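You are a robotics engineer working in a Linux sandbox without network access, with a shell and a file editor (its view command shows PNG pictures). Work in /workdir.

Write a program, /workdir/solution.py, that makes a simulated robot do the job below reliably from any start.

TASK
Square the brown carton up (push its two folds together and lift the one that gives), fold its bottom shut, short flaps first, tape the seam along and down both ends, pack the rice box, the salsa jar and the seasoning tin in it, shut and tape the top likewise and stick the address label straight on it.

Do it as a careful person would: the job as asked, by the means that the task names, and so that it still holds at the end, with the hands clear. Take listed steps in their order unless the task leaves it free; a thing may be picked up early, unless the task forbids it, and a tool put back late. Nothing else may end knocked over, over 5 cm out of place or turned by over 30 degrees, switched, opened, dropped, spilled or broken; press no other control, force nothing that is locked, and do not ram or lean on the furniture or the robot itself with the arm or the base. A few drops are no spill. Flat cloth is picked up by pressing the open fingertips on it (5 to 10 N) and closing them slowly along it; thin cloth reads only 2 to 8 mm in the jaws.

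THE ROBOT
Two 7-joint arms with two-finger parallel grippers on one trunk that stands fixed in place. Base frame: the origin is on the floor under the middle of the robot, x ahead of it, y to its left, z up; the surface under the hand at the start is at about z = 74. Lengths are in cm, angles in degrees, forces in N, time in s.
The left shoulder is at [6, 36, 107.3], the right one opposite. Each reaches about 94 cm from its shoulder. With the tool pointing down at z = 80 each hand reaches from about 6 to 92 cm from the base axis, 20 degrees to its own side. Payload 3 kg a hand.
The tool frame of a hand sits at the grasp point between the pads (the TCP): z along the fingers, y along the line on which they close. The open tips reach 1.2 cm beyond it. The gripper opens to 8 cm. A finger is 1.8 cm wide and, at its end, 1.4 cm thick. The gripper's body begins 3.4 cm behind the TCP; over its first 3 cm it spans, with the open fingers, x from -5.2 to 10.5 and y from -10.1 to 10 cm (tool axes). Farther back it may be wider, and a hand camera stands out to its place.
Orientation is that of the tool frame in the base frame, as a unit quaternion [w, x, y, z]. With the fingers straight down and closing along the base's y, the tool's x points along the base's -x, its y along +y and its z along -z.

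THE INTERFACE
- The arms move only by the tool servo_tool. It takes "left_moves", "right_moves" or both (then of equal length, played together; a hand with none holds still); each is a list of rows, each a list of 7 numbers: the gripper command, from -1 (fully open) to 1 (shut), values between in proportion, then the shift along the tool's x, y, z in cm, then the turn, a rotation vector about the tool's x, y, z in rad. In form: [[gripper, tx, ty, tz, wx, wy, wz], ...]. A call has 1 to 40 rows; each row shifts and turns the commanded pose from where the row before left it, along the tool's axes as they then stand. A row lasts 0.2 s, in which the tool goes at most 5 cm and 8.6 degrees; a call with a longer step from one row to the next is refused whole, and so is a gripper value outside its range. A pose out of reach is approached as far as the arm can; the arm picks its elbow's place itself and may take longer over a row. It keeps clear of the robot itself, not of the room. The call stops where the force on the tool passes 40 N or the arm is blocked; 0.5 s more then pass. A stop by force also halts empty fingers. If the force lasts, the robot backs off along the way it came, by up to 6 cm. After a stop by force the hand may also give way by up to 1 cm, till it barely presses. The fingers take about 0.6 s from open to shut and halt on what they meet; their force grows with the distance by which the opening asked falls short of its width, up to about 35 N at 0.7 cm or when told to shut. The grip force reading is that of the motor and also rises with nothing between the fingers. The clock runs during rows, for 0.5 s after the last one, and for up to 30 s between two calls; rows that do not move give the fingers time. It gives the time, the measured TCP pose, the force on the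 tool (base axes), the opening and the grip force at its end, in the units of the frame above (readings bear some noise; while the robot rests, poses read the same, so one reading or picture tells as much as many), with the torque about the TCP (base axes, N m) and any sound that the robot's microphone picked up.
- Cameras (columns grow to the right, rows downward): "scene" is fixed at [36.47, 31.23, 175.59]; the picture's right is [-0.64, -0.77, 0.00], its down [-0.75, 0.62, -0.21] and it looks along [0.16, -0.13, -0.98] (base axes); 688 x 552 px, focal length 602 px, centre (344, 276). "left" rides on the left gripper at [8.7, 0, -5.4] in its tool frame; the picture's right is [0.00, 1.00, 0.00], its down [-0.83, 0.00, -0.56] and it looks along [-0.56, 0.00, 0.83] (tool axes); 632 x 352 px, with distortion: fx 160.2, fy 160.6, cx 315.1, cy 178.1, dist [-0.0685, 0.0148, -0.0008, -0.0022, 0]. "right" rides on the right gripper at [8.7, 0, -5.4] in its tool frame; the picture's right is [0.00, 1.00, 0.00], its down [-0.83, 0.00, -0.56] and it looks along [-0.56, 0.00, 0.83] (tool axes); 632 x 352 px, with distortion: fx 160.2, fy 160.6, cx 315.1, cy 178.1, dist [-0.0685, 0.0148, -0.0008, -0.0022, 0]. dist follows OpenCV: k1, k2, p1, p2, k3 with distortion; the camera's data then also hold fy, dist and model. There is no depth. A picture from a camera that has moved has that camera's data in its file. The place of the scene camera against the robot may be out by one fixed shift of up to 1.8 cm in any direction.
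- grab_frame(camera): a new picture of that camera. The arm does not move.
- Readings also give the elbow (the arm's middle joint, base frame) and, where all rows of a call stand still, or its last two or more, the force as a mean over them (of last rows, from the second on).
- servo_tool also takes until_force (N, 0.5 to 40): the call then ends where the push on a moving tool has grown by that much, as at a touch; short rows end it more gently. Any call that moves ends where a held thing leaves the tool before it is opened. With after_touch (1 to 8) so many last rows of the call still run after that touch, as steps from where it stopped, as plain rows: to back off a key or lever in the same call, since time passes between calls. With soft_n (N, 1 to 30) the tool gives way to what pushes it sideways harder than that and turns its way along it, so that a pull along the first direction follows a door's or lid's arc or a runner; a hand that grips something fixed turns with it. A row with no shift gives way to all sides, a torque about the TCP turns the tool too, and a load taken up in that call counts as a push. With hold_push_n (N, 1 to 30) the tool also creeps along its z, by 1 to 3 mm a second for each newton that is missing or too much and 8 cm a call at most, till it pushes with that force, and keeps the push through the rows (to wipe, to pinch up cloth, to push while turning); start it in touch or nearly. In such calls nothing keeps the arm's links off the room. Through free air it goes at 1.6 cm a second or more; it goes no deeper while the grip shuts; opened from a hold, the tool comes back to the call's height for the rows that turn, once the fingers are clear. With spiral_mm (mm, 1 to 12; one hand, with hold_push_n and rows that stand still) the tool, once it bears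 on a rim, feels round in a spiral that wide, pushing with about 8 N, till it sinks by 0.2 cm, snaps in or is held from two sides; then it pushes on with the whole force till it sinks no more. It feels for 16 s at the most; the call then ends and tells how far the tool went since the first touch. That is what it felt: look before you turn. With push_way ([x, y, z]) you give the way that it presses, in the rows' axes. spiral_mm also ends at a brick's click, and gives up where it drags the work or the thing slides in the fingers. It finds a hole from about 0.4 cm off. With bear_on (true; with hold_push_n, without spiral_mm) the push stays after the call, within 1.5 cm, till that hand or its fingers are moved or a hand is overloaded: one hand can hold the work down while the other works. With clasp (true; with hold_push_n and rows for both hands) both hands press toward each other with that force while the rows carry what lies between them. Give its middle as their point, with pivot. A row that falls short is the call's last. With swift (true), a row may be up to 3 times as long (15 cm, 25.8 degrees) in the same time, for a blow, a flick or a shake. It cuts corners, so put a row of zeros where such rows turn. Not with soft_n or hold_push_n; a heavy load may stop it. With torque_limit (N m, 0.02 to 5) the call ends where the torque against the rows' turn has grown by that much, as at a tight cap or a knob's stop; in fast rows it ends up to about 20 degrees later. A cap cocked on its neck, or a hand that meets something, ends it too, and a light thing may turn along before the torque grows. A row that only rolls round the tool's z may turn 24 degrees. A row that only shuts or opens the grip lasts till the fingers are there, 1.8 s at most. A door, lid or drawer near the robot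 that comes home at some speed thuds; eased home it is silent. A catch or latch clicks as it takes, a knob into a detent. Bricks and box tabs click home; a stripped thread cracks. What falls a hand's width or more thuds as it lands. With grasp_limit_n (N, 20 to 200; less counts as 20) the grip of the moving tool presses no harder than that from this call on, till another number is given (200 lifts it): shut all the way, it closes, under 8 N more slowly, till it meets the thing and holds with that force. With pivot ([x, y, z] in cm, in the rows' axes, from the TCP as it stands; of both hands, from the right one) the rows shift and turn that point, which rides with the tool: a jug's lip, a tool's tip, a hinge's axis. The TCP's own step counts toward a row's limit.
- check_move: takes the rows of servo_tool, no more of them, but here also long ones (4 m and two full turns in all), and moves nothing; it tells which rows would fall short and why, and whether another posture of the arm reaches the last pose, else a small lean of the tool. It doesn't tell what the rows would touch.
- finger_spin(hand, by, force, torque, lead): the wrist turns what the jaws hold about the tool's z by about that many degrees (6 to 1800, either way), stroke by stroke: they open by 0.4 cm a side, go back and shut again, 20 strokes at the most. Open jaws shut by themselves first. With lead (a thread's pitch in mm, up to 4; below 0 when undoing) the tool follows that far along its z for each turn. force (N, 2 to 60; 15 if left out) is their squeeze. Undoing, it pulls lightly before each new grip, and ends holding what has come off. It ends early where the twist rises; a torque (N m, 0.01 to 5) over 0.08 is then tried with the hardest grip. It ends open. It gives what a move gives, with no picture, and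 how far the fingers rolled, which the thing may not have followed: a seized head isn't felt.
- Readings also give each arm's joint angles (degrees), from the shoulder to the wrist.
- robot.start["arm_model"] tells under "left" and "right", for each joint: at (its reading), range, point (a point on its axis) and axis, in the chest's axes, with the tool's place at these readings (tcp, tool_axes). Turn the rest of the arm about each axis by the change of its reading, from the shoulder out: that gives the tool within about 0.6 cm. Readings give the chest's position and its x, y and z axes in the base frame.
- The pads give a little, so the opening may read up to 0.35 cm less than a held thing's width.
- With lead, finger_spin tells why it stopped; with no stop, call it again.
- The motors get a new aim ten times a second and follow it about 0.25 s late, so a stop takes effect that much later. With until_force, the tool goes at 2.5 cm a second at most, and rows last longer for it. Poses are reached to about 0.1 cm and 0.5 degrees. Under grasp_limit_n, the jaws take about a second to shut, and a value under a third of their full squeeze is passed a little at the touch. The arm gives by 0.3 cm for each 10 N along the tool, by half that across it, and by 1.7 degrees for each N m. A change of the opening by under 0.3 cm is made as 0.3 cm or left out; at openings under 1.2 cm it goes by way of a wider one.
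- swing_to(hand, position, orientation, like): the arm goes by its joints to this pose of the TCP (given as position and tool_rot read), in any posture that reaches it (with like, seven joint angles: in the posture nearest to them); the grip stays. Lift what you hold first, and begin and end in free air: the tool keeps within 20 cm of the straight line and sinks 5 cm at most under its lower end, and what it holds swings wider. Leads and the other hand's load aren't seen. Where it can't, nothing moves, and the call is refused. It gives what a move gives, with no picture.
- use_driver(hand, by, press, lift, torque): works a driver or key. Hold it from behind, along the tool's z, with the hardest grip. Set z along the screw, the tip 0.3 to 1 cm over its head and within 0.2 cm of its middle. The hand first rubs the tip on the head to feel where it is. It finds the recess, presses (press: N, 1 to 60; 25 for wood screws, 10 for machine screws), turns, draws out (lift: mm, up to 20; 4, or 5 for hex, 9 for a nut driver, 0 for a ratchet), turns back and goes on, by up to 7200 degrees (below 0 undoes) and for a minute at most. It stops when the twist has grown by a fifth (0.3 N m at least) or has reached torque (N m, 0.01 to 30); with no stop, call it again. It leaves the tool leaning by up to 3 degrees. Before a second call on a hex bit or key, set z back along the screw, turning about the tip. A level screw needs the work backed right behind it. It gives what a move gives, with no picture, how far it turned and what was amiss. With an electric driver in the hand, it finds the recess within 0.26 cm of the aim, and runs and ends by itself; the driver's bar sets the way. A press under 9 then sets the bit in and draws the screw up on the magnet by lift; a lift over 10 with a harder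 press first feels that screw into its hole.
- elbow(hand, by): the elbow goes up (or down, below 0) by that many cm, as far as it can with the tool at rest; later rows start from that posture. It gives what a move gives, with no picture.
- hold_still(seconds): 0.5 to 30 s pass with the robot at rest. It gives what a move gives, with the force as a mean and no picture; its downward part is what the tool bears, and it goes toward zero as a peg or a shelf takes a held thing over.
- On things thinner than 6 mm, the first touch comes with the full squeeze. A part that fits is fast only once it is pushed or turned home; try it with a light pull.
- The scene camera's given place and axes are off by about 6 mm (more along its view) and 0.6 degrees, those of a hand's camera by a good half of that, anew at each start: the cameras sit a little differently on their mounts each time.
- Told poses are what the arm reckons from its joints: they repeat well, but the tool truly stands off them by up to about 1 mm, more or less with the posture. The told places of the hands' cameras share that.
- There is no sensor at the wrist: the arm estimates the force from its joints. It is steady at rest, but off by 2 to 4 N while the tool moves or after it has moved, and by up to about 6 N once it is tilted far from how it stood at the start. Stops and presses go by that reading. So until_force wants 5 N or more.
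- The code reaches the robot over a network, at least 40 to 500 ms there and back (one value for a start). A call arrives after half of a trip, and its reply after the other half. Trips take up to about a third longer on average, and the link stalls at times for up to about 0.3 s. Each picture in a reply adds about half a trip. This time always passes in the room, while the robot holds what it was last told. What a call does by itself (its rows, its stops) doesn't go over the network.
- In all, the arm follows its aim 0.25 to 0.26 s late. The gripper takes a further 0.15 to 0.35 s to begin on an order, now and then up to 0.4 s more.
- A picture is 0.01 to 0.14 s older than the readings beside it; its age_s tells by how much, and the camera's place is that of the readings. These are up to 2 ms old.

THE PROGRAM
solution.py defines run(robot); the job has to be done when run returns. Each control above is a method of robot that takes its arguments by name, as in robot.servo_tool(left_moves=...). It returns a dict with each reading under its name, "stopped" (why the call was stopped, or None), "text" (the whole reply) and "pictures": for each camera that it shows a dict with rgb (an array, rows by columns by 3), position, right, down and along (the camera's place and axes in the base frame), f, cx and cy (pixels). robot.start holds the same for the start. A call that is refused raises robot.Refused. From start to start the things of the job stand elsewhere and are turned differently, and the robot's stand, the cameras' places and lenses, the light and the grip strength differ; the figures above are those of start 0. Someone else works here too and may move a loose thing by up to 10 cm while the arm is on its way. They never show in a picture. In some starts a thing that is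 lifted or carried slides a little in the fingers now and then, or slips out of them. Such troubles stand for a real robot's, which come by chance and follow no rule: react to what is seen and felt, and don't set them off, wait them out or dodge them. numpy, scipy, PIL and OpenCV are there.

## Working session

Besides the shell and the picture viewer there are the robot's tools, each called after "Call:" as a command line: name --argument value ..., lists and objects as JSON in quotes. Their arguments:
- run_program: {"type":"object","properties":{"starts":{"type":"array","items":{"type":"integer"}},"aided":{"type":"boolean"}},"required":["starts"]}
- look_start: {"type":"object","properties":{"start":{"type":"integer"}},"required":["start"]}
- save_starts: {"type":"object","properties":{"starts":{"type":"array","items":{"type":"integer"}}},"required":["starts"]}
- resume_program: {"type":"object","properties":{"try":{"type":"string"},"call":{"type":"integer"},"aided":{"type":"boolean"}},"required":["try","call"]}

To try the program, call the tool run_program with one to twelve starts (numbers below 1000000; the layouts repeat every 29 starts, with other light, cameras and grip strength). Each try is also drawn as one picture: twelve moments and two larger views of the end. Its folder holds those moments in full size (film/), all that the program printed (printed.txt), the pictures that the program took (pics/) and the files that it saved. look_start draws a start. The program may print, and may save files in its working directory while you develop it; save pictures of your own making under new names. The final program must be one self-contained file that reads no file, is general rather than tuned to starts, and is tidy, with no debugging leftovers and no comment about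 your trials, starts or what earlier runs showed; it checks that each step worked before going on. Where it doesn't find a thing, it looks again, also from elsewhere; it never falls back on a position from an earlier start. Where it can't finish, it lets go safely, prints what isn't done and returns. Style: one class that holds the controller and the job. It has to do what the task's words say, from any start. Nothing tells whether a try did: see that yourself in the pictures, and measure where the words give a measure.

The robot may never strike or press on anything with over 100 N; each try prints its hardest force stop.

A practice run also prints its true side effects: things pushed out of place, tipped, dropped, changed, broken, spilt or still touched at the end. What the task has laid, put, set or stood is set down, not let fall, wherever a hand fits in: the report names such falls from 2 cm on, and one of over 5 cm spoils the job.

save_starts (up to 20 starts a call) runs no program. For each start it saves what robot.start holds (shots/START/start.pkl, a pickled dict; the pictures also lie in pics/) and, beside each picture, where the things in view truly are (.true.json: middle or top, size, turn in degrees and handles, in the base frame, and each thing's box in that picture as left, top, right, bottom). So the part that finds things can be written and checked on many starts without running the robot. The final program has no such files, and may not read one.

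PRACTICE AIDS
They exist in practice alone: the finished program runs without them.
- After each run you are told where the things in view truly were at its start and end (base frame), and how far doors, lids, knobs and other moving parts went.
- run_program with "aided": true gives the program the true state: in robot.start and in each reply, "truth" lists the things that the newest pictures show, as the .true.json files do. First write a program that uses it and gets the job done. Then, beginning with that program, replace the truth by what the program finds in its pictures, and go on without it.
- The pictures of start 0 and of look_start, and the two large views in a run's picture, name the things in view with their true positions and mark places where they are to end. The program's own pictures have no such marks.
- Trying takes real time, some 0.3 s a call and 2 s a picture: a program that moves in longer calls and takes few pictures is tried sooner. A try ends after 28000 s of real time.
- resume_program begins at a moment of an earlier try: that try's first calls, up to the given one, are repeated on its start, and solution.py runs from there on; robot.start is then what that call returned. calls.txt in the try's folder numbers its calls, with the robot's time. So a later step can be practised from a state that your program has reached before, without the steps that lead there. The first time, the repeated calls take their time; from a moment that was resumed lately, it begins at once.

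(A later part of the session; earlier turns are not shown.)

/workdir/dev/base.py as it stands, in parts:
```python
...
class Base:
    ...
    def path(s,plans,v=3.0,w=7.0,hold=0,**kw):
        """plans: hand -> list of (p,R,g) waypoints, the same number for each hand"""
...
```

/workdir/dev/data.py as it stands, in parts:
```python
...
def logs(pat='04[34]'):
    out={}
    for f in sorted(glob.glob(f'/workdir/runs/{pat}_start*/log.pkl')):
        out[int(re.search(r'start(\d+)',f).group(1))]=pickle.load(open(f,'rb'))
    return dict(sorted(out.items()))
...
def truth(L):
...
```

```bash
cd /workdir && cat src/b_ways.py
```

```text
# The hands' ways in the carton's frame: x runs along the seam, away from the robot, and z up from the table.
# A script is a list of moves; each is the length of its steps and a list of (left, right) poses, in which
# None holds a hand still.

def touching(point, orientation, part=(0, 0, TIP)):
    """The pose in which a part of the tool, given in its own axes, is at a point."""
    return shift(*point) @ orientation @ shift(*np.negative(part))


def opposite(pose):
    return pose, turn(Z, 180) @ pose


def only(hand, poses):
    return [(pose, None) if hand == "left" else (None, pose) for pose in poses]


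def raised(pair, height):
    return [shift(z=height) @ pose for pose in pair]


def either_way(script):
    """A script, and its image in a mirror along the seam, in which the hands exchange their parts."""
    mirror = np.diag([1.0, -1.0, 1.0, 1.0])
    return script, [(step, [[None if pose is None else mirror @ pose @ mirror for pose in pair[::-1]] for pair in pairs])
                    for step, pairs in script]


def ways_of(script, pose=shift(z=TABLE)):
    return {hand: [pose @ each for each in itertools.accumulate(way, lambda a, b: a if b is None else b)]
            for hand, way in zip(HANDS, zip(*(pair for _, pairs in script for pair in pairs)))}


Task = collections.namedtuple("Task", "script wrists balls without")


def task_of(script, without=(), load=()):
    """A script with its wrists' places, the room that it takes, and the things that are then out of its way."""
    ways = stretch(ways_of(script, np.eye(4)), 2, 10)
    wrists = {hand: way[:, :3, 3] - 27 * way[:, :3, 2] for hand, way in ways.items()}
    balls = np.r_[hand_balls(ways["left"]).reshape(-1, 4), hand_balls(ways["right"], OPEN, load).reshape(-1, 4)]
    return Task(script, wrists, balls[np.unique(np.round(balls), axis=0, return_index=True)[1]], without)


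def carrying_task(kind, state, start, *how):
    """The task of carrying the carton by a script of some kind; lying flat, it may nudge things."""
    task = task_of(kind(start, *how))
    carried = np.array(ways_of(task.script[2:-2], np.eye(4))["left"])
    body = lattice(*bounds(state)) - (0, 0, 0, 1.5 * (state == "flat"))
    room = placed(carried @ np.linalg.inv(carried[0]) @ frame(start, 0), body)
    return task._replace(balls=np.r_[task.balls, room.reshape(-1, 4)])


def stages(place, tasks, carrying):
    """Each task with the pose of its frame."""
    yield from ((frame(place), task) for task in tasks)
    if carrying:
        yield shift(z=TABLE), carrying()


def sliding(start, end, bearing, offset, delay):
    """Clasp the flat carton by two edges, the left hand at a bearing, and slide it; it turns after a share of the way."""
    half, lean, squeeze, cameras = (19.5, 15, 0.55, (-X, X)) if bearing == 90 else (13.1, 0, 0.3, (-X * cos(bearing),) * 2)

    def ends(share, gap, height):
        shares = np.clip(np.array([share, share, share - delay]) / (1 - delay), 0, 1)
        return [frame(start + shares * (end - start), height) @ turn(Z, bearing)
                @ touching((side * (half + gap + lean / 100), offset, 0.15), turn(Y, -side * lean) @ pointing(-Z, camera),
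                           (-0.9 * side * camera[0], 0, TIP)) for side, camera in zip((1, -1), cameras)]

    return [(3, [ends(0, 1, 12), ends(0, 1, 2)]), (1, [ends(0, 1, 0)]), (0.4, [ends(0, -squeeze, 0)]),
            (1.5, [ends(share, -squeeze, 0) for share in np.linspace(0, 1, 21)]),
            (0.6, [ends(1, 1, 0)]), (3, [ends(1, 1, 12)])]


def squaring(lean):
    """Push the folds together and lift the right one; bend the walls past square, so that they spring back to it."""
    def folds(opened, push=0.0, tipped=None, right_tilt=None):
        if tipped is None:
            tipped = np.interp(opened, (10, 30, 50, 90, 130, 160), (0, 6, 20, 37, 55, 68))
        lifted = opened - tipped
        left_tilt = 45 if right_tilt else np.interp(lifted, (10, 24, 30, 80), (-lean, 0, 0, 45))
        corner = np.array([0, 8 if right_tilt else np.interp(opened, (50, 125), (-3.5, 8)), 0.35])
        right_tilt = right_tilt or np.interp(lifted, (3, 12), (-lean, 0)) + np.interp(tipped, (20, 70), (0, 45))
        out = np.interp(opened, (2, 60), (0, 0.3)) - push
        return (touching(corner + (0, 23 * cos(tipped) + out, 23 * sin(tipped)), turn(X, -left_tilt) @ pointing(-Z, Y),
                         (-0.9, 0, np.interp(tipped, (0, 10), (1.0, 0.4)))),
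                touching(corner + (0, -16 * cos(lifted) - out, 16 * sin(lifted)),
                         turn(X, right_tilt) @ pointing(-Z, -Y), (-0.9, 0, 0.45)))

    opening = [folds(angle, np.interp(angle, (6, 12, 20, 30, 50), (1.05, 0.7, 0.4, 0.25, 0)))
               for angle in (4, 6, 9, 12, 16, *range(20, 131, 5), 133)]
    back = [folds(angle, 0, np.interp(angle, (95, 133), (60, 56.3)), 45) for angle in range(125, 99, -5)]
    back += [folds(angle, 0, tipped, tilt)
             for angle, tipped, tilt in ((97, 65, 42), (95, 72, 38), (93, 80, 35), (92, 86, 34))]
    left, right = back[-1]
    return [(3, [raised(folds(2, -1), 12), raised(folds(2, -1), 2)]), (1, [folds(2, -1)]), (0.5, [folds(2, 1.05)]),
            (1, opening[:12]), (1, opening[12:]), (1, opening[-1:] * 38), (1, back), (0.5, [(shift(y=6) @ left, shift(y=-2) @ right)]),
            (3, [(shift(0, 9, 3) @ left, shift(0, -3, 14) @ right)])]


def turning(start, end, quarter, lift=1.5):
    """Clasp the long walls and roll the carton on by a quarter turn: 1 upturns it, 2 and 3 set it upright."""
    (along, up), hands_roll, squeeze = {1: ((-6, -2), -90, 0.5), 2: ((5.5, -1.5), -20, 0.5),
                                        3: ((5.5, WALL / 2 + 3), -90, 1.1)}[quarter]
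    rise = 1.3 if quarter == 1 else 0       # rising as they close, the hands let a leaning carton square itself
    corners = box(both_ways(LONG + 0.2), (0,), (-13.1 if quarter == 1 else -WALL / 2 - 0.25, 13.1))

    def clasp(share, gap, height=0):
        roll = turn(Y, 90 * (quarter + share))
        body = frame(start + share * (end - start), height - apply(roll, corners)[:, 2].min())
        return [body @ shift(*apply(roll, [(along, side * (WIDE + SKIN + gap + TIP), up)])[0])
                @ turn(Y, hands_roll + 90 * share) @ pointing(-side * Y, Z) for side in (1, -1)]

    return [(3, [clasp(0, 5, 8), clasp(0, 4)]), (1, [clasp(0, 1.8, -rise)]), (0.3, [clasp(0, -squeeze)]),
            (1, [clasp(0, -squeeze, lift)]), (2, [clasp(share, -squeeze, lift) for share in np.linspace(0, 1, 13)]),
            (0.7, [clasp(1, -squeeze)]), (1, [clasp(1, 1), clasp(1, 3.5)]), (3, [clasp(1, 5, 8)])]


def shoving(start, end, hinge):
    """Clasp the long walls of the standing carton, and slide it."""
    def walls(share, gap, height=0):
        return [frame(start + share * (end - start), height) @ pose for pose in opposite(
            touching((0, WIDE + SKIN + gap, hinge - 2.5), turn(X, -75) @ pointing(-Z, Y), (-0.9, 0, TIP)))]

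    return [(3, [walls(0, 5, 14), walls(0, 4)]), (1, [walls(0, 1.8)]), (0.3, [walls(0, -0.5)]),
            (1, [walls(share, -0.5) for share in np.linspace(0, 1, 7)]), (1, [walls(1, 3.5)]), (3, [walls(1, 5, 14)])]


def short_flaps(hinge, inward, up, aside=0, yaw=0):
    """The inner fingers at the short flaps, so far inward of their hinges and above them."""
    far, near = (touching((LONG - inward, aside, hinge - 0.35 + up),
                          turn(Y, lean) @ turn(Z, yaw) @ turn(X, -10) @ pointing(-Z, Y), (0, -5.4, TIP))
                 for lean in (np.interp(inward, (-1, 3), (-18, 0)), 0))
    return far, turn(Z, 180) @ near


def long_flaps(hinge, inward, up, lean=20):
    return opposite(touching((0, WIDE - inward, hinge + up), turn(X, -lean) @ pointing(-Z, Y), (-0.9, 0, TIP)))


def round_the_corners(hinge):
    return opposite(shift(11, 13, hinge + 11) @ turn(X, -15) @ pointing(-Z, Y))


def folding_bottom():
    """Fold the short flaps far in, so that they spring back level, and then the long ones."""
    def short(*points):
        return [short_flaps(UPTURNED, *point, yaw=-10) for point in points]

    def long(*points):
        return [long_flaps(UPTURNED, *point, 25) for point in points]

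    return [(3, short((-2, 11), (-1.5, 7))), (1.5, short((0, 7), (1.2, 6.6), (2.6, 5.2), (3.6, 3), (3.8, 0))),
            (1.5, short((3.8, -2), (3.3, -3.4), (2.6, -3.5))), (2.5, short((3.6, -3.2), (3.8, 0), (3, 4), (0, 10))),
            (3, [round_the_corners(UPTURNED), *long((-4, 11), (-1.5, 4.6))]),
            (0.8, long(*((radius * sin(angle), radius * cos(angle)) for radius, angle in np.linspace((4.6, 0), (5, 88), 9)))),
            (3, long((4, 4), (-1, 9), (-8, 12)))]


def spreading():
    """Bend the top flaps outward, to make room for the hands."""
    return [(3, [short_flaps(UPRIGHT, 2.8, up) for up in (12, 6.2)]),
            (1.5, [short_flaps(UPRIGHT, 1.4 - 6.3 * sin(a), 6.3 * cos(a) + 0.2 * sin(a)) for a in np.linspace(0, 85, 7)]),
            (2.5, [short_flaps(UPRIGHT, -2, 6), short_flaps(UPRIGHT, -1, 12)]),
            (3, [round_the_corners(UPRIGHT), long_flaps(UPRIGHT, 3.6, 12), long_flaps(UPRIGHT, 3.6, 6)]),
            (1.5, [long_flaps(UPRIGHT, 1.9 - 6 * sin(a), 6 * cos(a) + 0.6) for a in np.linspace(0, 45, 5)]),
            (3, [long_flaps(UPRIGHT, 2, 8), long_flaps(UPRIGHT, 0, 14)])]


def folding_top():
    """Fold the short flaps; the left hand holds both down while the right hand shuts its long flap on them."""
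    def short(*points):
        return [(short_flaps(UPRIGHT, inward + 9.4, *rest)[0], short_flaps(UPRIGHT, inward, *rest)[1])
                for inward, *rest in points]

    def long(hand, *points):
        return only(hand, [long_flaps(UPRIGHT, *point)[HANDS.index(hand)] for point in points])

    def one(hand, *points):
        return only(hand, [pair[HANDS.index(hand)] for pair in short(*points)])

    arc = (-2.5, 6.6), (0, 7), (1.2, 6.6), (2.6, 5.7), (3.4, 4.5), (4, 2.5), (4.2, 0.3)
    return [(3, short((-7.5, 11), (-7, 4.8))),
            (1.5, short((-5, 5), (-2.5, 6.3), (0, 6.8, 0.5), (1.2, 6.6, 1.5), (2.6, 5.7, 2.7), (4, 4, 3.5),
                        (5, 2.4, 4.5), (5.2, 0.6, 4.5))),
            (1.5, one("right", (5.2, -0.2, 4.5)) + one("left", (7.65, 0.6, 4.5), (7.65, 0.1, 4.5))),
            (3, one("right", (4, 3, 4.5), (2, 11, 4.5)) + only("right", round_the_corners(UPRIGHT)[1:])
             + long("right", (-5.5, 11), (-4.3, 6.3))),
            (1.5, long("right", *arc)),
            (3, one("left", (7.65, 11, 4.5)) + long("left", (-5.5, 11), (-4.3, 6.3))), (1.5, long("left", *arc)),
            (3, [long_flaps(UPRIGHT, *point) for point in ((4, 4), (-1, 9), (-8, 14))])]


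# The hand on the gun's handle, in the gun's frame. It leans so that the camera keeps the gun from drooping.
GUN_GRIP = shift(-4, -1.7, 2.6) @ turn(Y, -15) @ pointing(-Z, -X)
ROLLER = shift(14.2, -5.15, 3.35)
GUN_BALLS = placed(np.linalg.inv(GUN_GRIP), np.array(
    [(x, -1.7, 2.9, 1.6) for x in (-14, -11, -8)]
    + [(x, y, z, radius) for z in (1.2, 4.6) for x, y, radius in (
        (14.2, -5.15, 1.2), (12, -2.5, 1.2), (10, 0, 1.2), *((3.6 + 4.1 * cos(a), 0.9 + 4.1 * sin(a), 1.2) for a in range(0, 360, 45)))]))


def rolling(hinge, along, up, tilt):
    """The right hand, with the gun's roller at a point and its handle raised by the tilt."""
    return shift(along, 0, hinge + up) @ turn(Y, tilt) @ turn(X, 90) @ np.linalg.inv(ROLLER) @ GUN_GRIP


def pressing(hinge, along, up, tilt):
    """The left hand, with one finger on each long flap."""
    return touching((along, 0, hinge + up), turn(Y, -tilt) @ pointing(-Z, -X), (0.9 * np.sign(tilt), 0, TIP))


def taping(hinge):
    """Roll the tape up the far wall, along the seam and down the near wall, and draw the gun off to cut it.

    Each part but the first begins where the roller is felt to bear on a face.
    """
    def gun(*points):
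        return only("right", [rolling(hinge, *point) for point in points])

    def holder(*points):
        return only("left", [pressing(hinge, *point) for point in points])

    steadying = touching((7, 4.5, hinge), turn(X, -30) @ pointing(-Z, -X), (0, 5.4, TIP))
    aside = only("left", [shift(y=6) @ pressing(hinge, -9, 5, 20), shift(-8, 16, 8) @ steadying])
    return ([(3, [(shift(y=6) @ pressing(hinge, -8, 12, 40), shift(y=-8) @ rolling(hinge, 10, 11, 62)),
                  (pressing(hinge, -8, 9, 40), rolling(hinge, 15, 8, 72))] + holder((-8, 7, 40))),
             (1.5, holder((-8, 1, 40))), (0.4, holder((-8, -0.35, 40))), (3, gun((15, -4, 79), (13.8, -4, 82)))],
            [(0.7, gun((12.4, -4, 82), (12.1, -3.6, 82), (11.7, -0.6, 82))),
             (0.5, gun((12.9, 0.6, 82), (12.6, 1.6, 82), (11.6, 2, 82), (10.3, 2, 82)))],
            [(1, gun((10.3, 1, 82), (-2, 1, 90))), (3, holder((-8, 3, 40)) + aside),
             (1, gun((-3.5, 1, 75), (-5, 0.95, 60), (-6, 0.8, 45), (-7, 0.7, 36))),
             (3, only("left", [shift(0, 10, 10) @ steadying, shift(0, 2, 8) @ steadying, shift(z=1.5) @ steadying])),
             (0.3, only("left", [shift(z=-0.6) @ steadying])), (1, gun((-11.3, 0.7, 36))),
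             (0.5, gun((-12.6, 1.1, 33), (-13.8, 0.5, 28), (-13.8, -1.2, 17)))],
            [(0.7, gun((-12.4, -1.2, 17), (-12.4, -0.6, 17), (-12.1, -4.6, 17))),
             (1, gun((-14.5, -4.6, 36), (-18, -5.5, 54), (-23.5, -6, 70))),
             (3, [(shift(0, 8, 14) @ steadying, rolling(hinge, -23.5, 4, 70))])])


FLOOR = 0.65        # the height of the carton's floor
SLOTS = {"rice": (4.6, 2.7), "jar": (-4.7, -3.2), "tin": (-4.7, 3.2)}       # where the TCP lets each go


def grasps(name, leans=(0,)):
    """The ways to hold a thing from above: (cost, the hand's pose in the thing's frame, the width held)."""
    if name == "gun":
        return [(0, GUN_GRIP, 2.2)]
    length, width, height = np.ptp(bounds(name), axis=0)
    options = {"rice": [(off / 3, yaw, off, width) for yaw in (0, 180) for off in (1.2, 2.4)],
               "tin": [(0, yaw, 0, width) for yaw in (0, 180)] + [(1.5, yaw, 0, length) for yaw in (90, 270)],
               "jar": [(0, yaw, 0, width) for yaw in range(0, 360, 30)]}[name]
    return [(cost + abs(lean) / 10, turn(Z, yaw) @ shift(off, 0, height - 0.6) @ turn(Y, lean) @ pointing(-Z, -X), held)
            for cost, yaw, off, held in options for lean in leans]


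def stowing(name, grasp, width):
    """The hand's pose when a thing, leaning inward, touches the carton's floor with one edge."""
    x, y = SLOTS[name]
    out = np.sign(x)
    return (shift(x - out * width / 2, y, FLOOR) @ turn(Y, -8 * out) @ shift(out * width / 2, 0, grasp[2, 3])
            @ pointing(-Z, -np.sign(y) * Y))


def peeling(tilt, side):
    """The hand's way in the label's frame: up to its overhang, round that, and away with it."""
    pinch = shift(-3.42, 0, 7.5) @ turn(Y, tilt) @ shift(-1.9) @ pointing(X, side * Y)
    return [pinch @ shift(z=-5), pinch,
            *(shift(x, 0, z) @ pinch for x, z in ((0.3, 2), (1.5, 4.3), (3, 6.6), (5, 9.5), (5, 14)))]


LABEL_PLACE = shift(0, 4.0, UPRIGHT + SKIN)     # the middle of the left top flap


def laying(side):
    """The hand's way that sets the label's far end down, lowers the rest, and draws the finger out."""
    points = [(5.7 - chord * cos(angle), chord * sin(angle))
              for angle, chord in ((53, 10.8), (52, 10.7), (40, 10.7), (25, 10.6), (14.5, 10.5))]
    points = [np.add(points[0], (0, 3)), *points, *np.add(points[-1], ((0, 0.4), (-3, 0.6), (-4, 5)))]
    return [LABEL_PLACE @ shift(x, 0, z) @ turn(Y, 45) @ pointing(X, side * Y) for x, z in points]
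```

```bash
cd /workdir && dev/tl 078_start15; cat dev/go.sh; cat dev/lg; cat dev/vw.py; cat dev/vs.py; ls dev; ls runs/077_start5 | head -30
```

```text
== 078_start15
4: [109:1.6 7.4N w2.22] R R [115:0.8 6.8N w2.2] RR RR R [141:3.8 7.0N w2.77] R S ok ok ok
#!/bin/sh
# usage: go.sh "args of drive" [appendix]
cd /workdir; printf 'def run(robot):\n    drive(robot%s)\n' "${1:+,$1}" > /tmp/tail.py; python dev/build.py dev/x_dev.py ${2:-/tmp/tail.py}; python -c "import ast;ast.parse(open('solution.py').read())"
#!/bin/sh
# lg run_startN fromStep [toStep]
sed -n "/STEP $2 /,/STEP ${3:-99} /p" /workdir/runs/$1/log.txt | grep '^\[\|^ l \|Error' | grep -v '\^\^\|~~' | sed 's/  */ /g; s/\[ /[/g; s/ \]/]/g; s/np.float64//g; s/array//g' | cut -c1-${W:-190}
import sys,glob,pickle; sys.path.insert(0,'/workdir/dev')
from see import *
def load(run,n):
    d=pickle.load(open(f'/workdir/runs/{run}/v{n:03d}.pkl','rb')); v=d['view']; v['rgb']=np.float32(v['rgb']); v['seen']=np.float32(v['seen']); return d
def pair(run,n): return [load(run,k)['view'] for k in (n-1,n)]
def raw(v,gain=120): return np.uint8(np.clip(v['rgb'][:,:,::-1]*gain,0,255))
from vw import *
# vs.py run:call[:name] ... -> /tmp/o.png, with the believed outline of the named thing
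ims=[]
for a in sys.argv[1:]:
    run,n,*name=a.split(':'); d=load(run,int(n)); v=d['view']; im=np.ascontiguousarray(raw(v,130))
    for nm in name:
        model=d['state'] if nm=='carton' else nm
        if nm in d['places']:
            for _,pts in MODELS[model]: cv2.polylines(im,[cv2.convexHull(np.int32(project(v,apply(frame(d['places'][nm]),pts))*16))],True,(255,0,255),1,shift=4)
    cv2.putText(im,a,(3,13),0,0.45,(0,255,255),1); ims.append(im[:,40:590])
grid(ims,2)
__pycache__
base.py
build.py
data.py
diag.py
ed.py
ex.py
f1.py
go.sh
iktest.py
kin.py
last.py
lay.py
lay2.py
lg
map.py
mont.py
off.py
plan.py
py
see.py
shots.py
t_plan.py
t_search.py
t_table.py
t_tape.py
t_why.py
tl
vs.py
vw.py
walls.py
x_dev.py
x_reach.py
x_survey.py
calls.txt
film
film.png
log.txt
pics
printed.txt
solution.py
state0.pkl
state1.pkl
state10.pkl
state2.pkl
state3.pkl
state4.pkl
state5.pkl
state6.pkl
state7.pkl
state8.pkl
state9.pkl
state99.pkl
v004.pkl
v005.pkl
v008.pkl
v009.pkl
v012.pkl
v013.pkl
v016.pkl
v017.pkl
v024.pkl
v026.pkl
v045.pkl
```

```bash
cd /workdir && cat dev/devrun.py 2>/dev/null || ls dev/*.py; cat dev/build.py
```

```text
dev/base.py
dev/build.py
dev/data.py
dev/diag.py
dev/ed.py
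dev/ex.py
dev/f1.py
dev/iktest.py
dev/kin.py
dev/last.py
dev/lay.py
dev/lay2.py
dev/map.py
dev/mont.py
dev/off.py
dev/plan.py
dev/see.py
dev/shots.py
dev/t_plan.py
dev/t_search.py
dev/t_table.py
dev/t_tape.py
dev/t_why.py
dev/vs.py
dev/vw.py
dev/walls.py
dev/x_dev.py
dev/x_reach.py
dev/x_survey.py
import sys,glob
s=''.join(open(f).read() for f in sorted(glob.glob('/workdir/src/*.py')))
for a in sys.argv[1:]: s+='\n\n'+open(a).read()
open('/workdir/solution.py','w').write(s.rstrip('\n')+'\n')
```

```bash
cd /workdir && cat dev/x_dev.py; cat dev/see.py; cat dev/data.py; cat dev/t_search.py; cat dev/t_plan.py; cat dev/ed.py
```

```text
import pickle,time,os,glob,traceback,sys,re
np.set_printoptions(precision=1, suppress=True, linewidth=170)
NAMES={'rice':'rice box','jar':'salsa jar','tin':'seasoning tin','gun':'red tape gun','label':'address label','leaflet':'leaflet'}
class Count:
    def __init__(s,r): s.r=r; s.n=0; s.start=r.start; s.Refused=r.Refused
    def __getattr__(s,k):
        f=getattr(s.r,k)
        def g(**kw):
            t=time.time()
            try: r=f(**kw)
            except s.Refused as e:
                if k!='swing_to': Dev.me.log('     REFUSED',k,str(e)[:200])
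                raise
            s.n+=1
            if k=='check_move' and 'every row' not in r['text']: Dev.me.log('     check',f'{time.time()-t:.1f}s',r['text'][:230])
            return r
        return g
_fit,_shows=fit,shows_tape
def shows_tape(views,pose,line):
    r=_shows(views,pose,line); Dev.me.log('  tape?',np.array(line[0]),r); return r
def fit(views,name,*a):
    r=_fit(views,name,*a)
    if name=='stuck label':
        s=Dev.me; t=s.T.get('address label'); s.log('  stuck label',r[0],f'{r[1]:.2f}',t and (t['centre'],t['yaw'],t['tilt'],t['foot_top_z']),s.T.get('brown carton front top flap',{}).get('centre'))
    return r
class Dev(Packer):
    T={}; QUIET=False; nv=0; issues=[]; STRICT=False
    def log(s,*a): print(f"[{s.robot.n} t{s.reading['time']:.0f}]",*a,file=s.out); s.out.flush()
    def note(s,r):
        for t in r.get('truth') or []: s.T[t['name']]=t
        n=len(s.sounds); r=super().note(r); st=r.get('stopped') or ''
        if s.sounds[n:] or st and 'as much as' not in st: s.log('   >>',*s.sounds[n:],st[:110])
        return r
    def carton_truth(s):
        T=s.T
        if 'brown carton' not in T: return ''
        o=' '.join(f"{n.split()[2][:2]}{n.split()[3][0].upper()}{t['now']:.0f}" for n,t in sorted(T.items()) if 'now' in t and 'carton' in n and abs(t['now'])>0.5)
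        t=T['brown carton']; return f"{t['centre']} yaw {t['yaw']} tilt {t.get('tilt')} {o}"
    def snap(s,h):
        v=super().snap(h); s.nv+=1
        pickle.dump(dict(view=dict(v,rgb=np.float16(v['rgb']),seen=np.float16(v['seen'])),T=dict(s.T),places=dict(s.places),state=s.state,hand=h,pose=s.pose(h)),open(f'v{s.robot.n:03d}.pkl','wb'))
        return v
    def track(s,views,name,model=None,**k):
        old=s.places[name].copy(); r=super().track(views,name,model,**k); p=s.places[name]; t=s.T.get(NAMES.get(name))
        show=name=='carton' or len(views)==1 or np.linalg.norm((p-old)[:2])>0.8
        m=show and _fit(views,model or name,[p])[1]
        if name=='carton': s.log('  see',model,p,f'{m:.2f}','moved',p-old,s.carton_truth())
        elif show: s.log('  see',name,p,f'{m:.2f}','moved',p-old,'err',t and (p[:2]-t['centre'][:2]).round(2).tolist(),t and round(wrap(p[2]-t['yaw'],90),1))
        return r
    def inspect(s,*states):
        v=super().inspect(*states)
        if len(states)>1: s.log('  merits',*[f"{m}={_fit(v,m,[s.places['carton']])[1]:.2f}" for m in states])
        return v
    def choose(s,*options):
        t=time.process_time(); c=super().choose(*options)
        s.log('  chose',[x.args[4:] if isinstance(x,partial) else x if not isinstance(x,np.ndarray) or x.ndim==1 else x[:3,[0,3]].T.ravel() for x in c if not isinstance(x,list)] if isinstance(c,tuple) else c,f'{time.process_time()-t:.0f}s'); return c
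    def move(s,ways,*a,**k):
        moved=[h for h in ways if len(ways)==1 or not np.allclose(ways[h][-1],s.aim[h],atol=.01)]
        try: return super().move(ways,*a,**k)
        finally:
            if (k.get('rest') or k.get('until_force')) and not s.QUIET: s.log('     mv',*[f"{h[0]} {s.pose(h)[:3,3]} F{s.force(h)} w{s.width(h)}" for h in ways if h in moved])
    def feel(s,h,d,force,enough=bool):
        a=s.aim[h]; s.QUIET=True; f0=s.force(h); H=[]
        def e(): H.append(round(float((f0-s.force(h))@d),1)); return enough()
        try: super().feel(h,d,force,e)
        finally: s.QUIET=False; s.log('     felt',round((s.aim[h]-a)[:3,3]@d,1),H[-6:],round(float((f0-s.force(h))@d),1),'w',s.width(h))
    def swing(s,h,*a):
        try: super().swing(h,*a)
        except s.robot.Refused as e: s.log('     refused',h,s.joints(h).round(0),a[1].round(0),len(a),str(e)[:140]); raise
        len(a)==2 and s.log('     swing',h,s.joints(h).round(0),'off',np.abs(s.joints(h)-a[1]).max().round(0))
    def holding(s):
        r=super().holding(); s.held and s.log('     holding',s.held[1],r,s.width(s.held[0]),'grip',s.reading[s.held[0]+'_finger_force']); return r
    def let_go(s):
        e=sys.exc_info()[1]; where=[f.name for f in traceback.extract_tb(e.__traceback__)][1:]
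        s.log('TROUBLE',repr(e)[:150],where); status(s,'',s.out); s.issues.append(f'{s.step}@{s.robot.n}:{str(e)[:60]}'); super().let_go()
def start(robot,resume=None):
    robot=Count(robot); first=0
    s=Dev(robot) if not resume else Dev.__new__(Dev)
    if resume:
        folder,first=resume; folder=glob.glob(f'/workdir/runs/{folder}*')[0]
        d=pickle.load(open(f'{folder}/state{first}.pkl','rb')); s.__dict__.update(dict(held=None,shunned={h:[] for h in HANDS}),**d); s.robot=robot; robot.n=d['calls']; s.troubles=RuntimeError,robot.Refused
    s.out=open('log.txt','w'); s.note(robot.start); Dev.me=s
    return s,first
def save(s,i):
    d={k:v for k,v in s.__dict__.items() if k not in('robot','out','troubles')}; d['calls']=s.robot.n; pickle.dump(d,open(f'state{i}.pkl','wb'))
def drive(robot,resume=None,last=99):
    s,first=start(robot,resume); t0=time.time()
    for i,(name,step,worked) in enumerate(s.steps()):
        if i<first: continue
        save(s,i); s.step=i
        if i>last: break
        s.log('STEP',i,name)
        def check():
            try: r=worked()
            except s.troubles as e: s.log('CHECK ERROR',repr(e)[:150]); s.issues.append(f'{i}@{s.robot.n}:check {str(e)[:50]}'); raise
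            if not r: s.log('NOT DONE'); s.issues.append(f'{i}@{s.robot.n}:notdone')
            return r
        try: trouble=s.attempt(step,check)
        except Exception as e: s.log(traceback.format_exc()[-900:]); trouble=repr(e)
        if trouble: save(s,99); print('FAILED',i,name,trouble[:150]); break
        if i==0: s.log(s.places,s.table.round(2).tolist())
    else: save(s,i+1); print('all done')
    if s.issues: print(*s.issues[:8],sep=' | ')
    s.log('END real',round(time.time()-t0)); return s
def attach(robot,folder,step,calls):
    s,_=start(robot,(folder,step)); s.robot.n=calls; s.out=sys.stdout
    s.aim={h:s.pose(h) for h in HANDS}; s.opening={h:round(s.width(h)*2)/2 for h in HANDS}; return s
def status(s,tag='',file=None):
    o=[]
    for h in HANDS:
        o.append(f"{h[0]} {s.pose(h)[:3,3]} F{s.force(h)} q{s.joints(h).round(0)}")
    a,b=s.robot_balls('left')[4:,None],s.robot_balls('right')[None,4:]
    g=np.linalg.norm(a[...,:3]-b[...,:3],axis=-1)-a[...,3]-b[...,3]
    print(tag,re.sub(' +',' ',' | '.join(o)).replace('. ',' '),f'gap {g.min():.1f}',np.unravel_index(g.argmin(),g.shape)[0]+4,np.unravel_index(g.argmin(),g.shape)[1]+4,file=file)
def shot(s,cam,name,key='address'):
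    from PIL import Image
    r=s.note(s.robot.grab_frame(camera=cam)); Image.fromarray(r['pictures'][cam]['rgb']).save(name+'.png')
    P=np.linalg.inv(frame(s.places['carton']))
    print(name,*[(apply(P,[x['centre']])[0].round(1).tolist(),round(wrap(x.get('yaw',0)-s.places['carton'][2],90),1),x.get('tilt'),x.get('foot_top_z')) for x in r.get('truth') or [] if key in x['name']])
import sys; sys.path.insert(0,'/workdir/dev')
from data import *
for f in ('a_head','a_models','b_sight'): exec(open(f'/workdir/src/{f}.py').read())
def views(L,tag,cal=True):
    out=[]
    for e in L:
        if e['tag']==tag and e['cam']!='scene':
            h=e['cam']; T=e['pose'][h]
            f=[x for x in L if x['cam']==h][0]
            if 'err' not in f: f['err']=mount_error(f['pic'],f['pose'][h])
            out.append(prepare_view(make_view(e['pic'],T[:3,:3]@f['err']*cal),np.r_[e['balls']['left'],e['balls']['right']]))
    return out
def overlay(view,name,place,half=10,S=16,ev=None,z=None):
    model=MODELS[name]; z=z or TABLE+max(p[:,2].max() for _,p in model)
    c=np.concatenate(outlines(view,model,place,z)); c=(c.min(0)+c.max(0))/2
    xs,ys=np.meshgrid(c[0]+np.arange(-half,half,1/S),c[1]+np.arange(-half,half,1/S))
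    px=project(view,np.dstack([xs,ys,np.full_like(xs,z)])); rgb=sample(view['rgb'],px); seen=sample(view['seen'],px)
    im=np.uint8(np.clip(rgb[:,:,::-1]*120*(.6+.4*seen[...,None]),0,255))
    if ev: im=np.uint8(127+127*evidence(rgb,ev)*seen)[...,None].repeat(3,2)
    im=np.ascontiguousarray(im)
    for o in outlines(view,model,place,z): cv2.polylines(im,[cv2.convexHull(np.int32((o-c+half)*S*16))],True,(255,255,0),1,shift=4)
    return im[::-1]
def grid(ims,cols,f='/tmp/m.png'):
    H=max(i.shape[0] for i in ims); W=max(i.shape[1] for i in ims)
    ims=[np.pad(i,((0,H-i.shape[0]),(0,W-i.shape[1]),(0,0))) for i in ims]
    while len(ims)%cols: ims.append(ims[0]*0)
    cv2.imwrite(f,np.vstack([np.hstack(ims[i:i+cols]) for i in range(0,len(ims),cols)]))
import pickle,glob,re,numpy as np
np.set_printoptions(precision=2, suppress=True, linewidth=170)
def logs(pat='04[34]'):
    out={}
    for f in sorted(glob.glob(f'/workdir/runs/{pat}_start*/log.pkl')):
        out[int(re.search(r'start(\d+)',f).group(1))]=pickle.load(open(f,'rb'))
    return dict(sorted(out.items()))
NAMES={'rice':'rice box','jar':'salsa jar','tin':'seasoning tin','gun':'red tape gun','label':'address label','feeder':'label feeder','leaflet':'leaflet'}
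def truth(L):
    T={}
    for e in L:
        for t in e['truth'] or []: T[t['name']]=t
    P={}
    for k,n in NAMES.items():
        if n in T: P[k]=np.array([*T[n]['centre'][:2],T[n]['yaw']+(90 if k in('label','feeder','leaflet') else 0)])
    if 'brown carton' in T:
        t=T['brown carton']; a=np.radians(t['yaw']); P['flat']=np.array([t['centre'][0]+8*np.cos(a),t['centre'][1]+8*np.sin(a),t['yaw']+90])
    return P
if __name__=='__main__':
    for s,L in logs().items():
        P=truth(L); print(s,{k:v.round(0).astype(int).tolist() for k,v in P.items() if k in('flat','leaflet','gun')},[k for k in NAMES if k not in P])
from see import *
import time
from multiprocessing import Pool
cv2.setNumThreads(1)
D=logs(); PER={'flat':180,'rice':180,'tin':180,'jar':1e-6}
def job(s):
    L=D[s]; P=truth(L); V=views(L,'A')+(views(L,'B') if s in(1,2,13,15) else []); o={}
    for k in MODELS:
        if k not in PER and k not in NAMES: continue
        t=time.time(); p,m=search(V,k,P['flat'],65); t=time.time()-t
        if p is None: o[k]=[9,9,9,m,t]; continue
        d=p-P[k] if k in P else p*0; d[2]=wrap(d[2],PER.get(k,360)); o[k]=[*d,m,t]
        if k in NAMES and views(L,NAMES[k]):
            p,m=search(views(L,NAMES[k]),k,P[k],16); d=p-P[k]; d[2]=wrap(d[2],PER.get(k,360)); o[k+'*']=[*d,m,0]
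    return o
R=dict(zip(D,Pool(2).map(job,D)))
for k in R[0]:
    A=np.array([r[k] for r in R.values() if k in r]); bad=[(s,np.round(r[k][:4],1).tolist()) for s,r in R.items() if k in r and (np.hypot(*r[k][:2])>(.35 if '*' in k else .8) or abs(r[k][2])>5)]
    print(f'{k:8} med',np.median(A[:,:3],0),'mad',np.median(np.abs(A[:,:3]),0),'merit',np.percentile(A[:,3],[0,50]),'t %.1f'%A[:,4].max(),bad)
import sys,time; sys.path.insert(0,'/workdir/dev')
from off import *
from multiprocessing import Pool
LAY=layouts()
EDGE={0:28.5,1:28.5,2:48,3:53.2,4:33.5,5:38.5,6:38.7,7:48,8:28.5,9:28.7,10:28.2,12:38.4,13:38.3,14:23.3,28:33.5,11:33.5,16:28.5,17:28.5,18:43.5,19:38.5,20:38.5,21:33.5,22:38.5,23:43.5,24:28.5,25:38.5,26:38.5,27:48}
class Done(Exception): pass
def txt(x):
    return str(x.round(0).astype(int)) if isinstance(x,np.ndarray) and x.ndim==1 else '' if isinstance(x,(np.ndarray,list)) or x is None else f'{x:.1f}' if isinstance(x,float) else str(x.args[4:]) if isinstance(x,partial) else str(x)
class P(Packer):
    def __init__(s,i):
        super().__init__(R(i)); s.log=[]; s.places={('carton' if k=='flat' else k):v.copy() for k,v in LAY[i].items()}
        s.table=np.array([(-1,0,EDGE[i]),(0,1,-70),(0,-1,-44),(1,0,-EDGE[i]-50)]) if i!=15 else np.array([(cos(a),sin(a),-d) for a,d in((137,-47.6),(227,41.9),(47,75),(-43,98))])
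    def carry(s,script,end): s.places['carton']=np.array(end)
    def inspect(s,*a): pass
    def perform(s,*a): pass
    def set_down(s,*a): pass
    def pick(s,n,*a):
        try: super().pick(n,*a)
        except Done: s.log[-1]=n+' '+s.log[-1]; del s.places[n]; return s.last[:3]
    def park(s,*a): raise Done
    def choose(s,*o):
        t=time.time()
        try: c=s.last=super().choose(*o)
        except RuntimeError: s.log.append(f'NONE {time.time()-t:.0f}s'); raise
        x=' '.join(txt(x) for x in c[1:]) if isinstance(c,tuple) else '->'+txt(c)
        if isinstance(c,tuple) and len(c)==4 and not isinstance(c[0],str): x+=' ('+' '.join(f'{v:.0f}' for v in s.costs(*c))+')'
        elif isinstance(c,tuple): x=c[0][0]+(f'{c[3]-c[2]:.1f}' if c[3]-c[2]<2 else '')+('L' if c[1][2,2]>-.9 else '')
        s.log.append(x+(f' {time.time()-t:.0f}s' if time.time()-t>3 else '')); return c
def job(i):
    s=P(i)
    for st,f in(('flat',s.square),('tall',s.upturn),('bottom taped',s.turn_over),('on its side',s.turn_over)):
        s.state=st
        try: f()
        except RuntimeError: break
    else:
      s.state='spread'
      for n in GOODS:
        try: s.pack(n)
        except (Done,RuntimeError): del s.places[n]
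    return i,LAY[i]['flat'].round(0).astype(int),re.sub(' +',' ',' | '.join(s.log))
if __name__=='__main__':
    for r in Pool(2).imap(job,[int(a) for a in sys.argv[1:]] or range(29)): print(*r,flush=True)
import re
def sub(f,a,b,n=1):
    s=open(f'/workdir/src/{f}.py').read(); assert s.count(a)>=1,(f,a[:60]); assert n==0 or s.count(a)==n,(f,a[:60],s.count(a)); open(f'/workdir/src/{f}.py','w').write(s.replace(a,b))
def between(f,a,b,new):
    s=open(f'/workdir/src/{f}.py').read(); i=s.index(a); j=s.index(b,i+len(a)) if b else len(s); open(f'/workdir/src/{f}.py','w').write(s[:i]+new+s[j:])
```

```bash
cd /workdir && W=220 dev/lg 077_start10 0 2 | head -60
```

```text
[0 t0] STEP 0 find the things
[13 t29] see flat [43.2 19.8 173.7] 0.85 moved [-0. -0. 0.1] [44.2, 28.1, 74.2] yaw -97.0 tilt 0 baW178 leW2
[13 t29] {'carton': ([43.2, 19.8, -6.3]), 'leaflet': ([87.7, 14.9, 2.2]), 'gun': ([57.4, -10.8, -8.]), 'label': ([57.1, 57.4, 28.3]), 'rice': ([52.1, 49.4, 106.4]), 'jar': ([15.8, 61.1, 0.]), 'tin': ([42.5, 56.9, 118.9])
[13 t29] STEP 1 square the carton up
[13 t29] chose [0.0, ([43.2, 19.8, -6.3]), None] 1s
[17 t32] see flat [43.2 19.8 -6.3] 0.85 moved [0. 0. 0.] [44.2, 28.1, 74.2] yaw -97.0 tilt 0 baW178 leW2
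[20 t43] mv l [45.5 41.1 77.4] F[-0.2 0.6 0.6] w4.0 r [40.9 -1.4 77.5] F[-0.2 1.3 8.1] w4.0
[22 t43] see flat [43.7 20.2 -4.9] 0.38 moved [0.6 0.5 1.4] [44.2, 28.1, 74.2] yaw -97.0 tilt 0 baW178 leW2 riW2
[23 t45] >> stopped in row 3 (right hand): the force on the tool passed its limit at 46 N (the readings are from after the
[24 t47] >> stopped in row 5 (right hand): the force on the tool passed its limit at 42 N (the readings are from after the
[24 t47] mv l [45.5 41.1 75.4] F[-0.1 -0.5 -0.7] w4.0 r [41.1 -0.9 77.3] F[0.7 2. 1.4] w4.0
[24 t47] TROUBLE RuntimeError('stopped in row 5 (right hand): the force on the tool passed its limit at 42 N (the readings are from after the stop); the commanded pose ['square', 'perform', 'play', 'move', 'move', 'move'
 l [45.5 41.1 75.4] F[-0.1 -0.5 -0.7] q[-1 22 -4 153 14 6 -114.] | r [41.1 -0.9 77.3] F[0.7 2 1.4] q[40 26 4 135 -1 20 -39.] gap 22.2 9 33
[32 t58] see flat [43.2 19.8 -6.2] 0.85 moved [0. 0. 0.1] [44.2, 28.1, 74.2] yaw -97.0 tilt 0 baW178 leW2 riW2
[32 t58] merits tall=0.16 flat=0.85
[32 t58] NOT DONE
[32 t58] chose [0.0, ([43.2, 19.8, -6.2]), None] 1s
[36 t61] see flat [43.2 19.8 -6.3] 0.86 moved [0. 0. -0.1] [44.2, 28.1, 74.2] yaw -97.0 tilt 0 baW178 leW2 riW2
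[37 t67] swing left [58. -50. -51. 137. -37. 82. -71.] off 0.0
[38 t69] swing right [82. -14. -35. 124. -9. 68. -32.] off 4.0
[41 t75] >> stopped in row 15 (right hand): the force on the tool passed its limit at 40 N (the readings are from after th
[42 t76] mv l [45.5 41.1 77.4] F[0.5 -1.6 -1.2] w4.0 r [40.9 -1.5 77.5] F[-0.7 0.5 4.9] w4.0
[44 t76] see flat [43.7 20.1 -5.2] 0.38 moved [0.5 0.3 1.1] [44.2, 28.1, 74.2] yaw -97.0 tilt 0 baW178 leW2 riW2
[45 t78] >> stopped in row 3 (right hand): the force on the tool passed its limit at 45 N (the readings are from after the
[46 t80] >> stopped in row 6 (right hand): the force on the tool passed its limit at 43 N (the readings are from after the
[46 t80] mv l [45.5 41. 75.5] F[0.1 -2.6 -0.5] w4.0 r [41. -1. 77.2] F[0.5 2.1 0.9] w4.0
[46 t80] TROUBLE RuntimeError('stopped in row 6 (right hand): the force on the tool passed its limit at 43 N (the readings are from after the stop); the commanded pose ['square', 'perform', 'play', 'move', 'move', 'move'
 l [45.5 41 75.5] F[0.1 -2.6 -0.5] q[103 -43 -126 145 -80 34 -49.] | r [41 -1 77.2] F[0.5 2.1 0.9] q[69 29 -21 134 30 25 -62.] gap 30.4 10 10
[54 t91] see flat [43.1 19.7 -6.5] 0.86 moved [-0.1 -0. -0.2] [44.2, 28.1, 74.2] yaw -97.0 tilt 0 baW178 leW2 riW2
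[54 t91] merits tall=0.15 flat=0.86
[54 t91] NOT DONE
[54 t91] chose [0.0, ([43.1, 19.7, -6.5]), None] 1s
[58 t94] see flat [43.2 19.7 -6.2] 0.85 moved [0.1 0. 0.3] [44.2, 28.1, 74.2] yaw -97.0 tilt 0 baW178 leW2 riW2
[59 t102] swing left [-26. -30. 16. 140. 8. 69. -111.] off 3.0
[60 t104] swing right [3. -15. 38. 124. 10. 68. -47.] off 0.0
[63 t110] >> stopped in row 15 (right hand): the force on the tool passed its limit at 40 N (the readings are from after th
[64 t111] mv l [45.5 40.9 77.3] F[-0.5 -1.3 -1.1] w4.0 r [40.9 -1.4 77.5] F[-0.9 1.4 4.6] w4.0
[66 t111] see flat [43.7 20.1 -4.8] 0.39 moved [0.5 0.4 1.4] [44.2, 28.1, 74.2] yaw -97.0 tilt 0 baW178 leW2 riW2
[67 t113] >> stopped in row 3 (right hand): the force on the tool passed its limit at 48 N (the readings are from after the
[68 t115] >> stopped in row 5 (right hand): the force on the tool passed its limit at 46 N (the readings are from after the
[68 t115] mv l [45.5 40.9 75.5] F[-0.3 -1.6 -0.2] w4.0 r [41.1 -1.1 77.3] F[1.1 0.3 -1.2] w4.0
[68 t115] TROUBLE RuntimeError('stopped in row 5 (right hand): the force on the tool passed its limit at 46 N (the readings are from after the stop); the commanded pose ['square', 'perform', 'play', 'move', 'move', 'move
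 l [45.5 40.9 75.5] F[-0.3 -1.6 -0.2] q[-19 22 7 152 -23 7 -86.] | r [41.1 -1.1 77.3] F[1.1 0.3 -1.2] q[14 30 27 134 -30 23 -18.] gap 27.1 9 33
[76 t126] see flat [43.2 19.7 -6.3] 0.85 moved [0. 0. -0.1] [44.2, 28.1, 74.2] yaw -97.0 tilt 0 baW178 leW2 riW2
[76 t126] merits tall=0.16 flat=0.85
[76 t126] NOT DONE
[76 t126] chose [0.0, ([43.2, 19.7, -6.3]), None] 1s
[80 t129] see flat [43.2 19.7 -6.3] 0.86 moved [0. 0. 0.] [44.2, 28.1, 74.2] yaw -97.0 tilt 0 baW178 leW2 riW2
[81 t135] swing left [19. -31. -22. 140. -12. 70. -93.] off 1.0
[82 t138] swing right [-38. -42. 67. 122. 39. 80. -70.] off 4.0
[85 t143] >> stopped in row 15 (right hand): the force on the tool passed its limit at 40 N (the readings are from after th
[86 t145] mv l [45.5 41. 77.4] F[-0.6 -0.3 -0.6] w4.0 r [40.8 -1.5 77.6] F[0.8 1.1 4.8] w4.0
[88 t145] see flat [43.7 20.2 -4.9] 0.38 moved [0.5 0.5 1.4] [44.2, 28.1, 74.2] yaw -97.0 tilt 0 baW178 leW2 riW2
[89 t147] >> stopped in row 3 (right hand): the force on the tool passed its limit at 52 N (the readings are from after the
[90 t148] >> stopped in row 5 (right hand): the force on the tool passed its limit at 48 N (the readings are from after the
[90 t148] mv l [45.6 41. 75.6] F[-0.6 -1.4 -0.6] w4.0 r [40.9 -1.2 77.2] F[-0.7 2.2 0.3] w4.0
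[90 t148] TROUBLE RuntimeError('stopped in row 5 (right hand): the force on the tool passed its limit at 48 N (the readings are from after the stop); the commanded pose ['square', 'perform', 'play', 'move', 'move', 'move
 l [45.6 41 75.6] F[-0.6 -1.4 -0.6] q[9 22 -10 152 31 7 -127.] | r [40.9 -1.2 77.2] F[-0.7 2.2 0.3] q[-73 -50 122 130 70 46 -85.] gap 15.4 9 10
[98 t159] see flat [43.2 19.8 -6.3] 0.84 moved [-0. 0. 0.] [44.2, 28.1, 74.2] yaw -97.0 tilt 0 baW178 leW2 riW2
[98 t159] merits tall=0.15 flat=0.84
```

```bash
cd /workdir && ls runs/077_start10/v0[01]* runs/077_start7/v0[012]*; dev/py dev/vs.py 077_start10:8:jar 077_start10:9:jar 077_start10:12:jar 077_start10:13:jar 077_start7:8:jar 077_start7:9:jar; ls runs | wc -l; du -sh runs; df -h /workdir | tail -1
```

```text
runs/077_start10/v004.pkl
runs/077_start10/v005.pkl
runs/077_start10/v008.pkl
runs/077_start10/v009.pkl
runs/077_start10/v012.pkl
runs/077_start10/v013.pkl
runs/077_start10/v016.pkl
runs/077_start10/v017.pkl
runs/077_start7/v004.pkl
runs/077_start7/v005.pkl
runs/077_start7/v008.pkl
runs/077_start7/v009.pkl
runs/077_start7/v012.pkl
runs/077_start7/v013.pkl
runs/077_start7/v016.pkl
runs/077_start7/v017.pkl
runs/077_start7/v021.pkl
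runs/077_start7/v022.pkl
125
4.5G	runs
/dev/vda        252G  6.0G   76G   8% /
```

View /tmp/m.png

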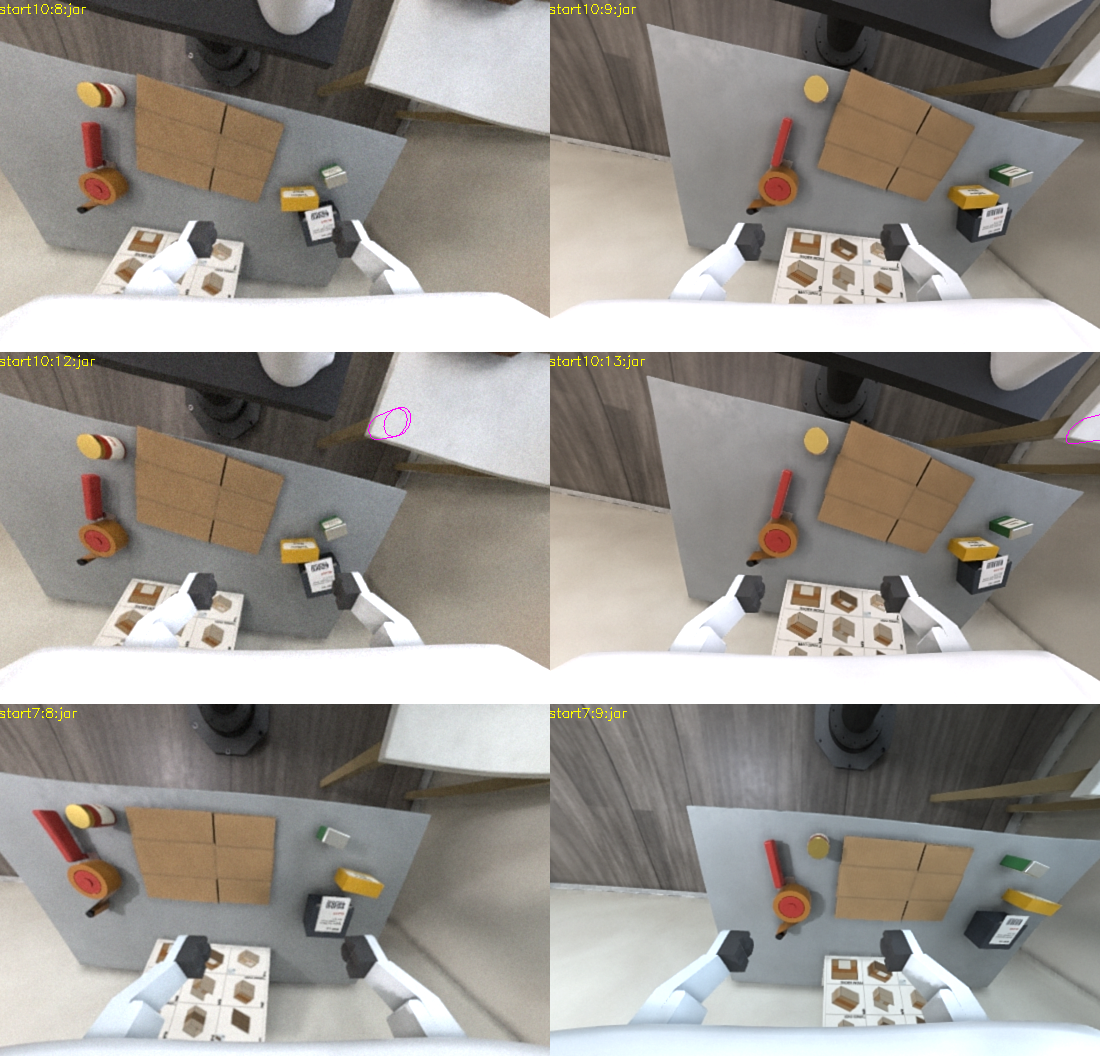

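```bash
cd /workdir && cat > dev/vset.py <<'EOF'
from vw import *
import re,os
TN={'rice':'rice box','jar':'salsa jar','tin':'seasoning tin','gun':'red tape gun','label':'address label','leaflet':'leaflet'}
def places_of(T):
    return truth([{'truth':list(T.values())}])
def surveys():
    """latest survey per start"""
    out={}
    for f in sorted(glob.glob('/workdir/runs/*/v008.pkl')):
        run=f.split('/')[-2]
        if all(os.path.exists(f'/workdir/runs/{run}/v{n:03d}.pkl') for n in (4,5,9)): out[int(run.split('start')[1])]=run
    return out
if __name__=='__main__':
    print(surveys())
    print(sorted(logs()))
EOF
dev/py dev/vset.py; ls shots/0 shots/0/pics
```

```text
{0: '058_start0', 19: '058_start19', 22: '058_start22', 26: '058_start26', 3: '058_start3', 9: '058_start9', 1: '070_start1', 12: '070_start12', 15: '077_start15', 20: '063_start20', 27: '070_start27', 8: '077_start8', 10: '077_start10', 11: '077_start11', 13: '077_start13', 2: '077_start2', 4: '077_start4', 5: '077_start5', 6: '077_start6', 7: '077_start7'}
[0, 1, 2, 3, 4, 5, 6, 7, 8, 9, 10, 12, 13, 14, 15, 28]
shots/0:
pics
start.pkl

shots/0/pics:
000_left.json
000_left.png
000_left.true.json
000_right.json
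000_right.png
000_right.true.json
000_scene.json
000_scene.png
000_scene.true.json
```

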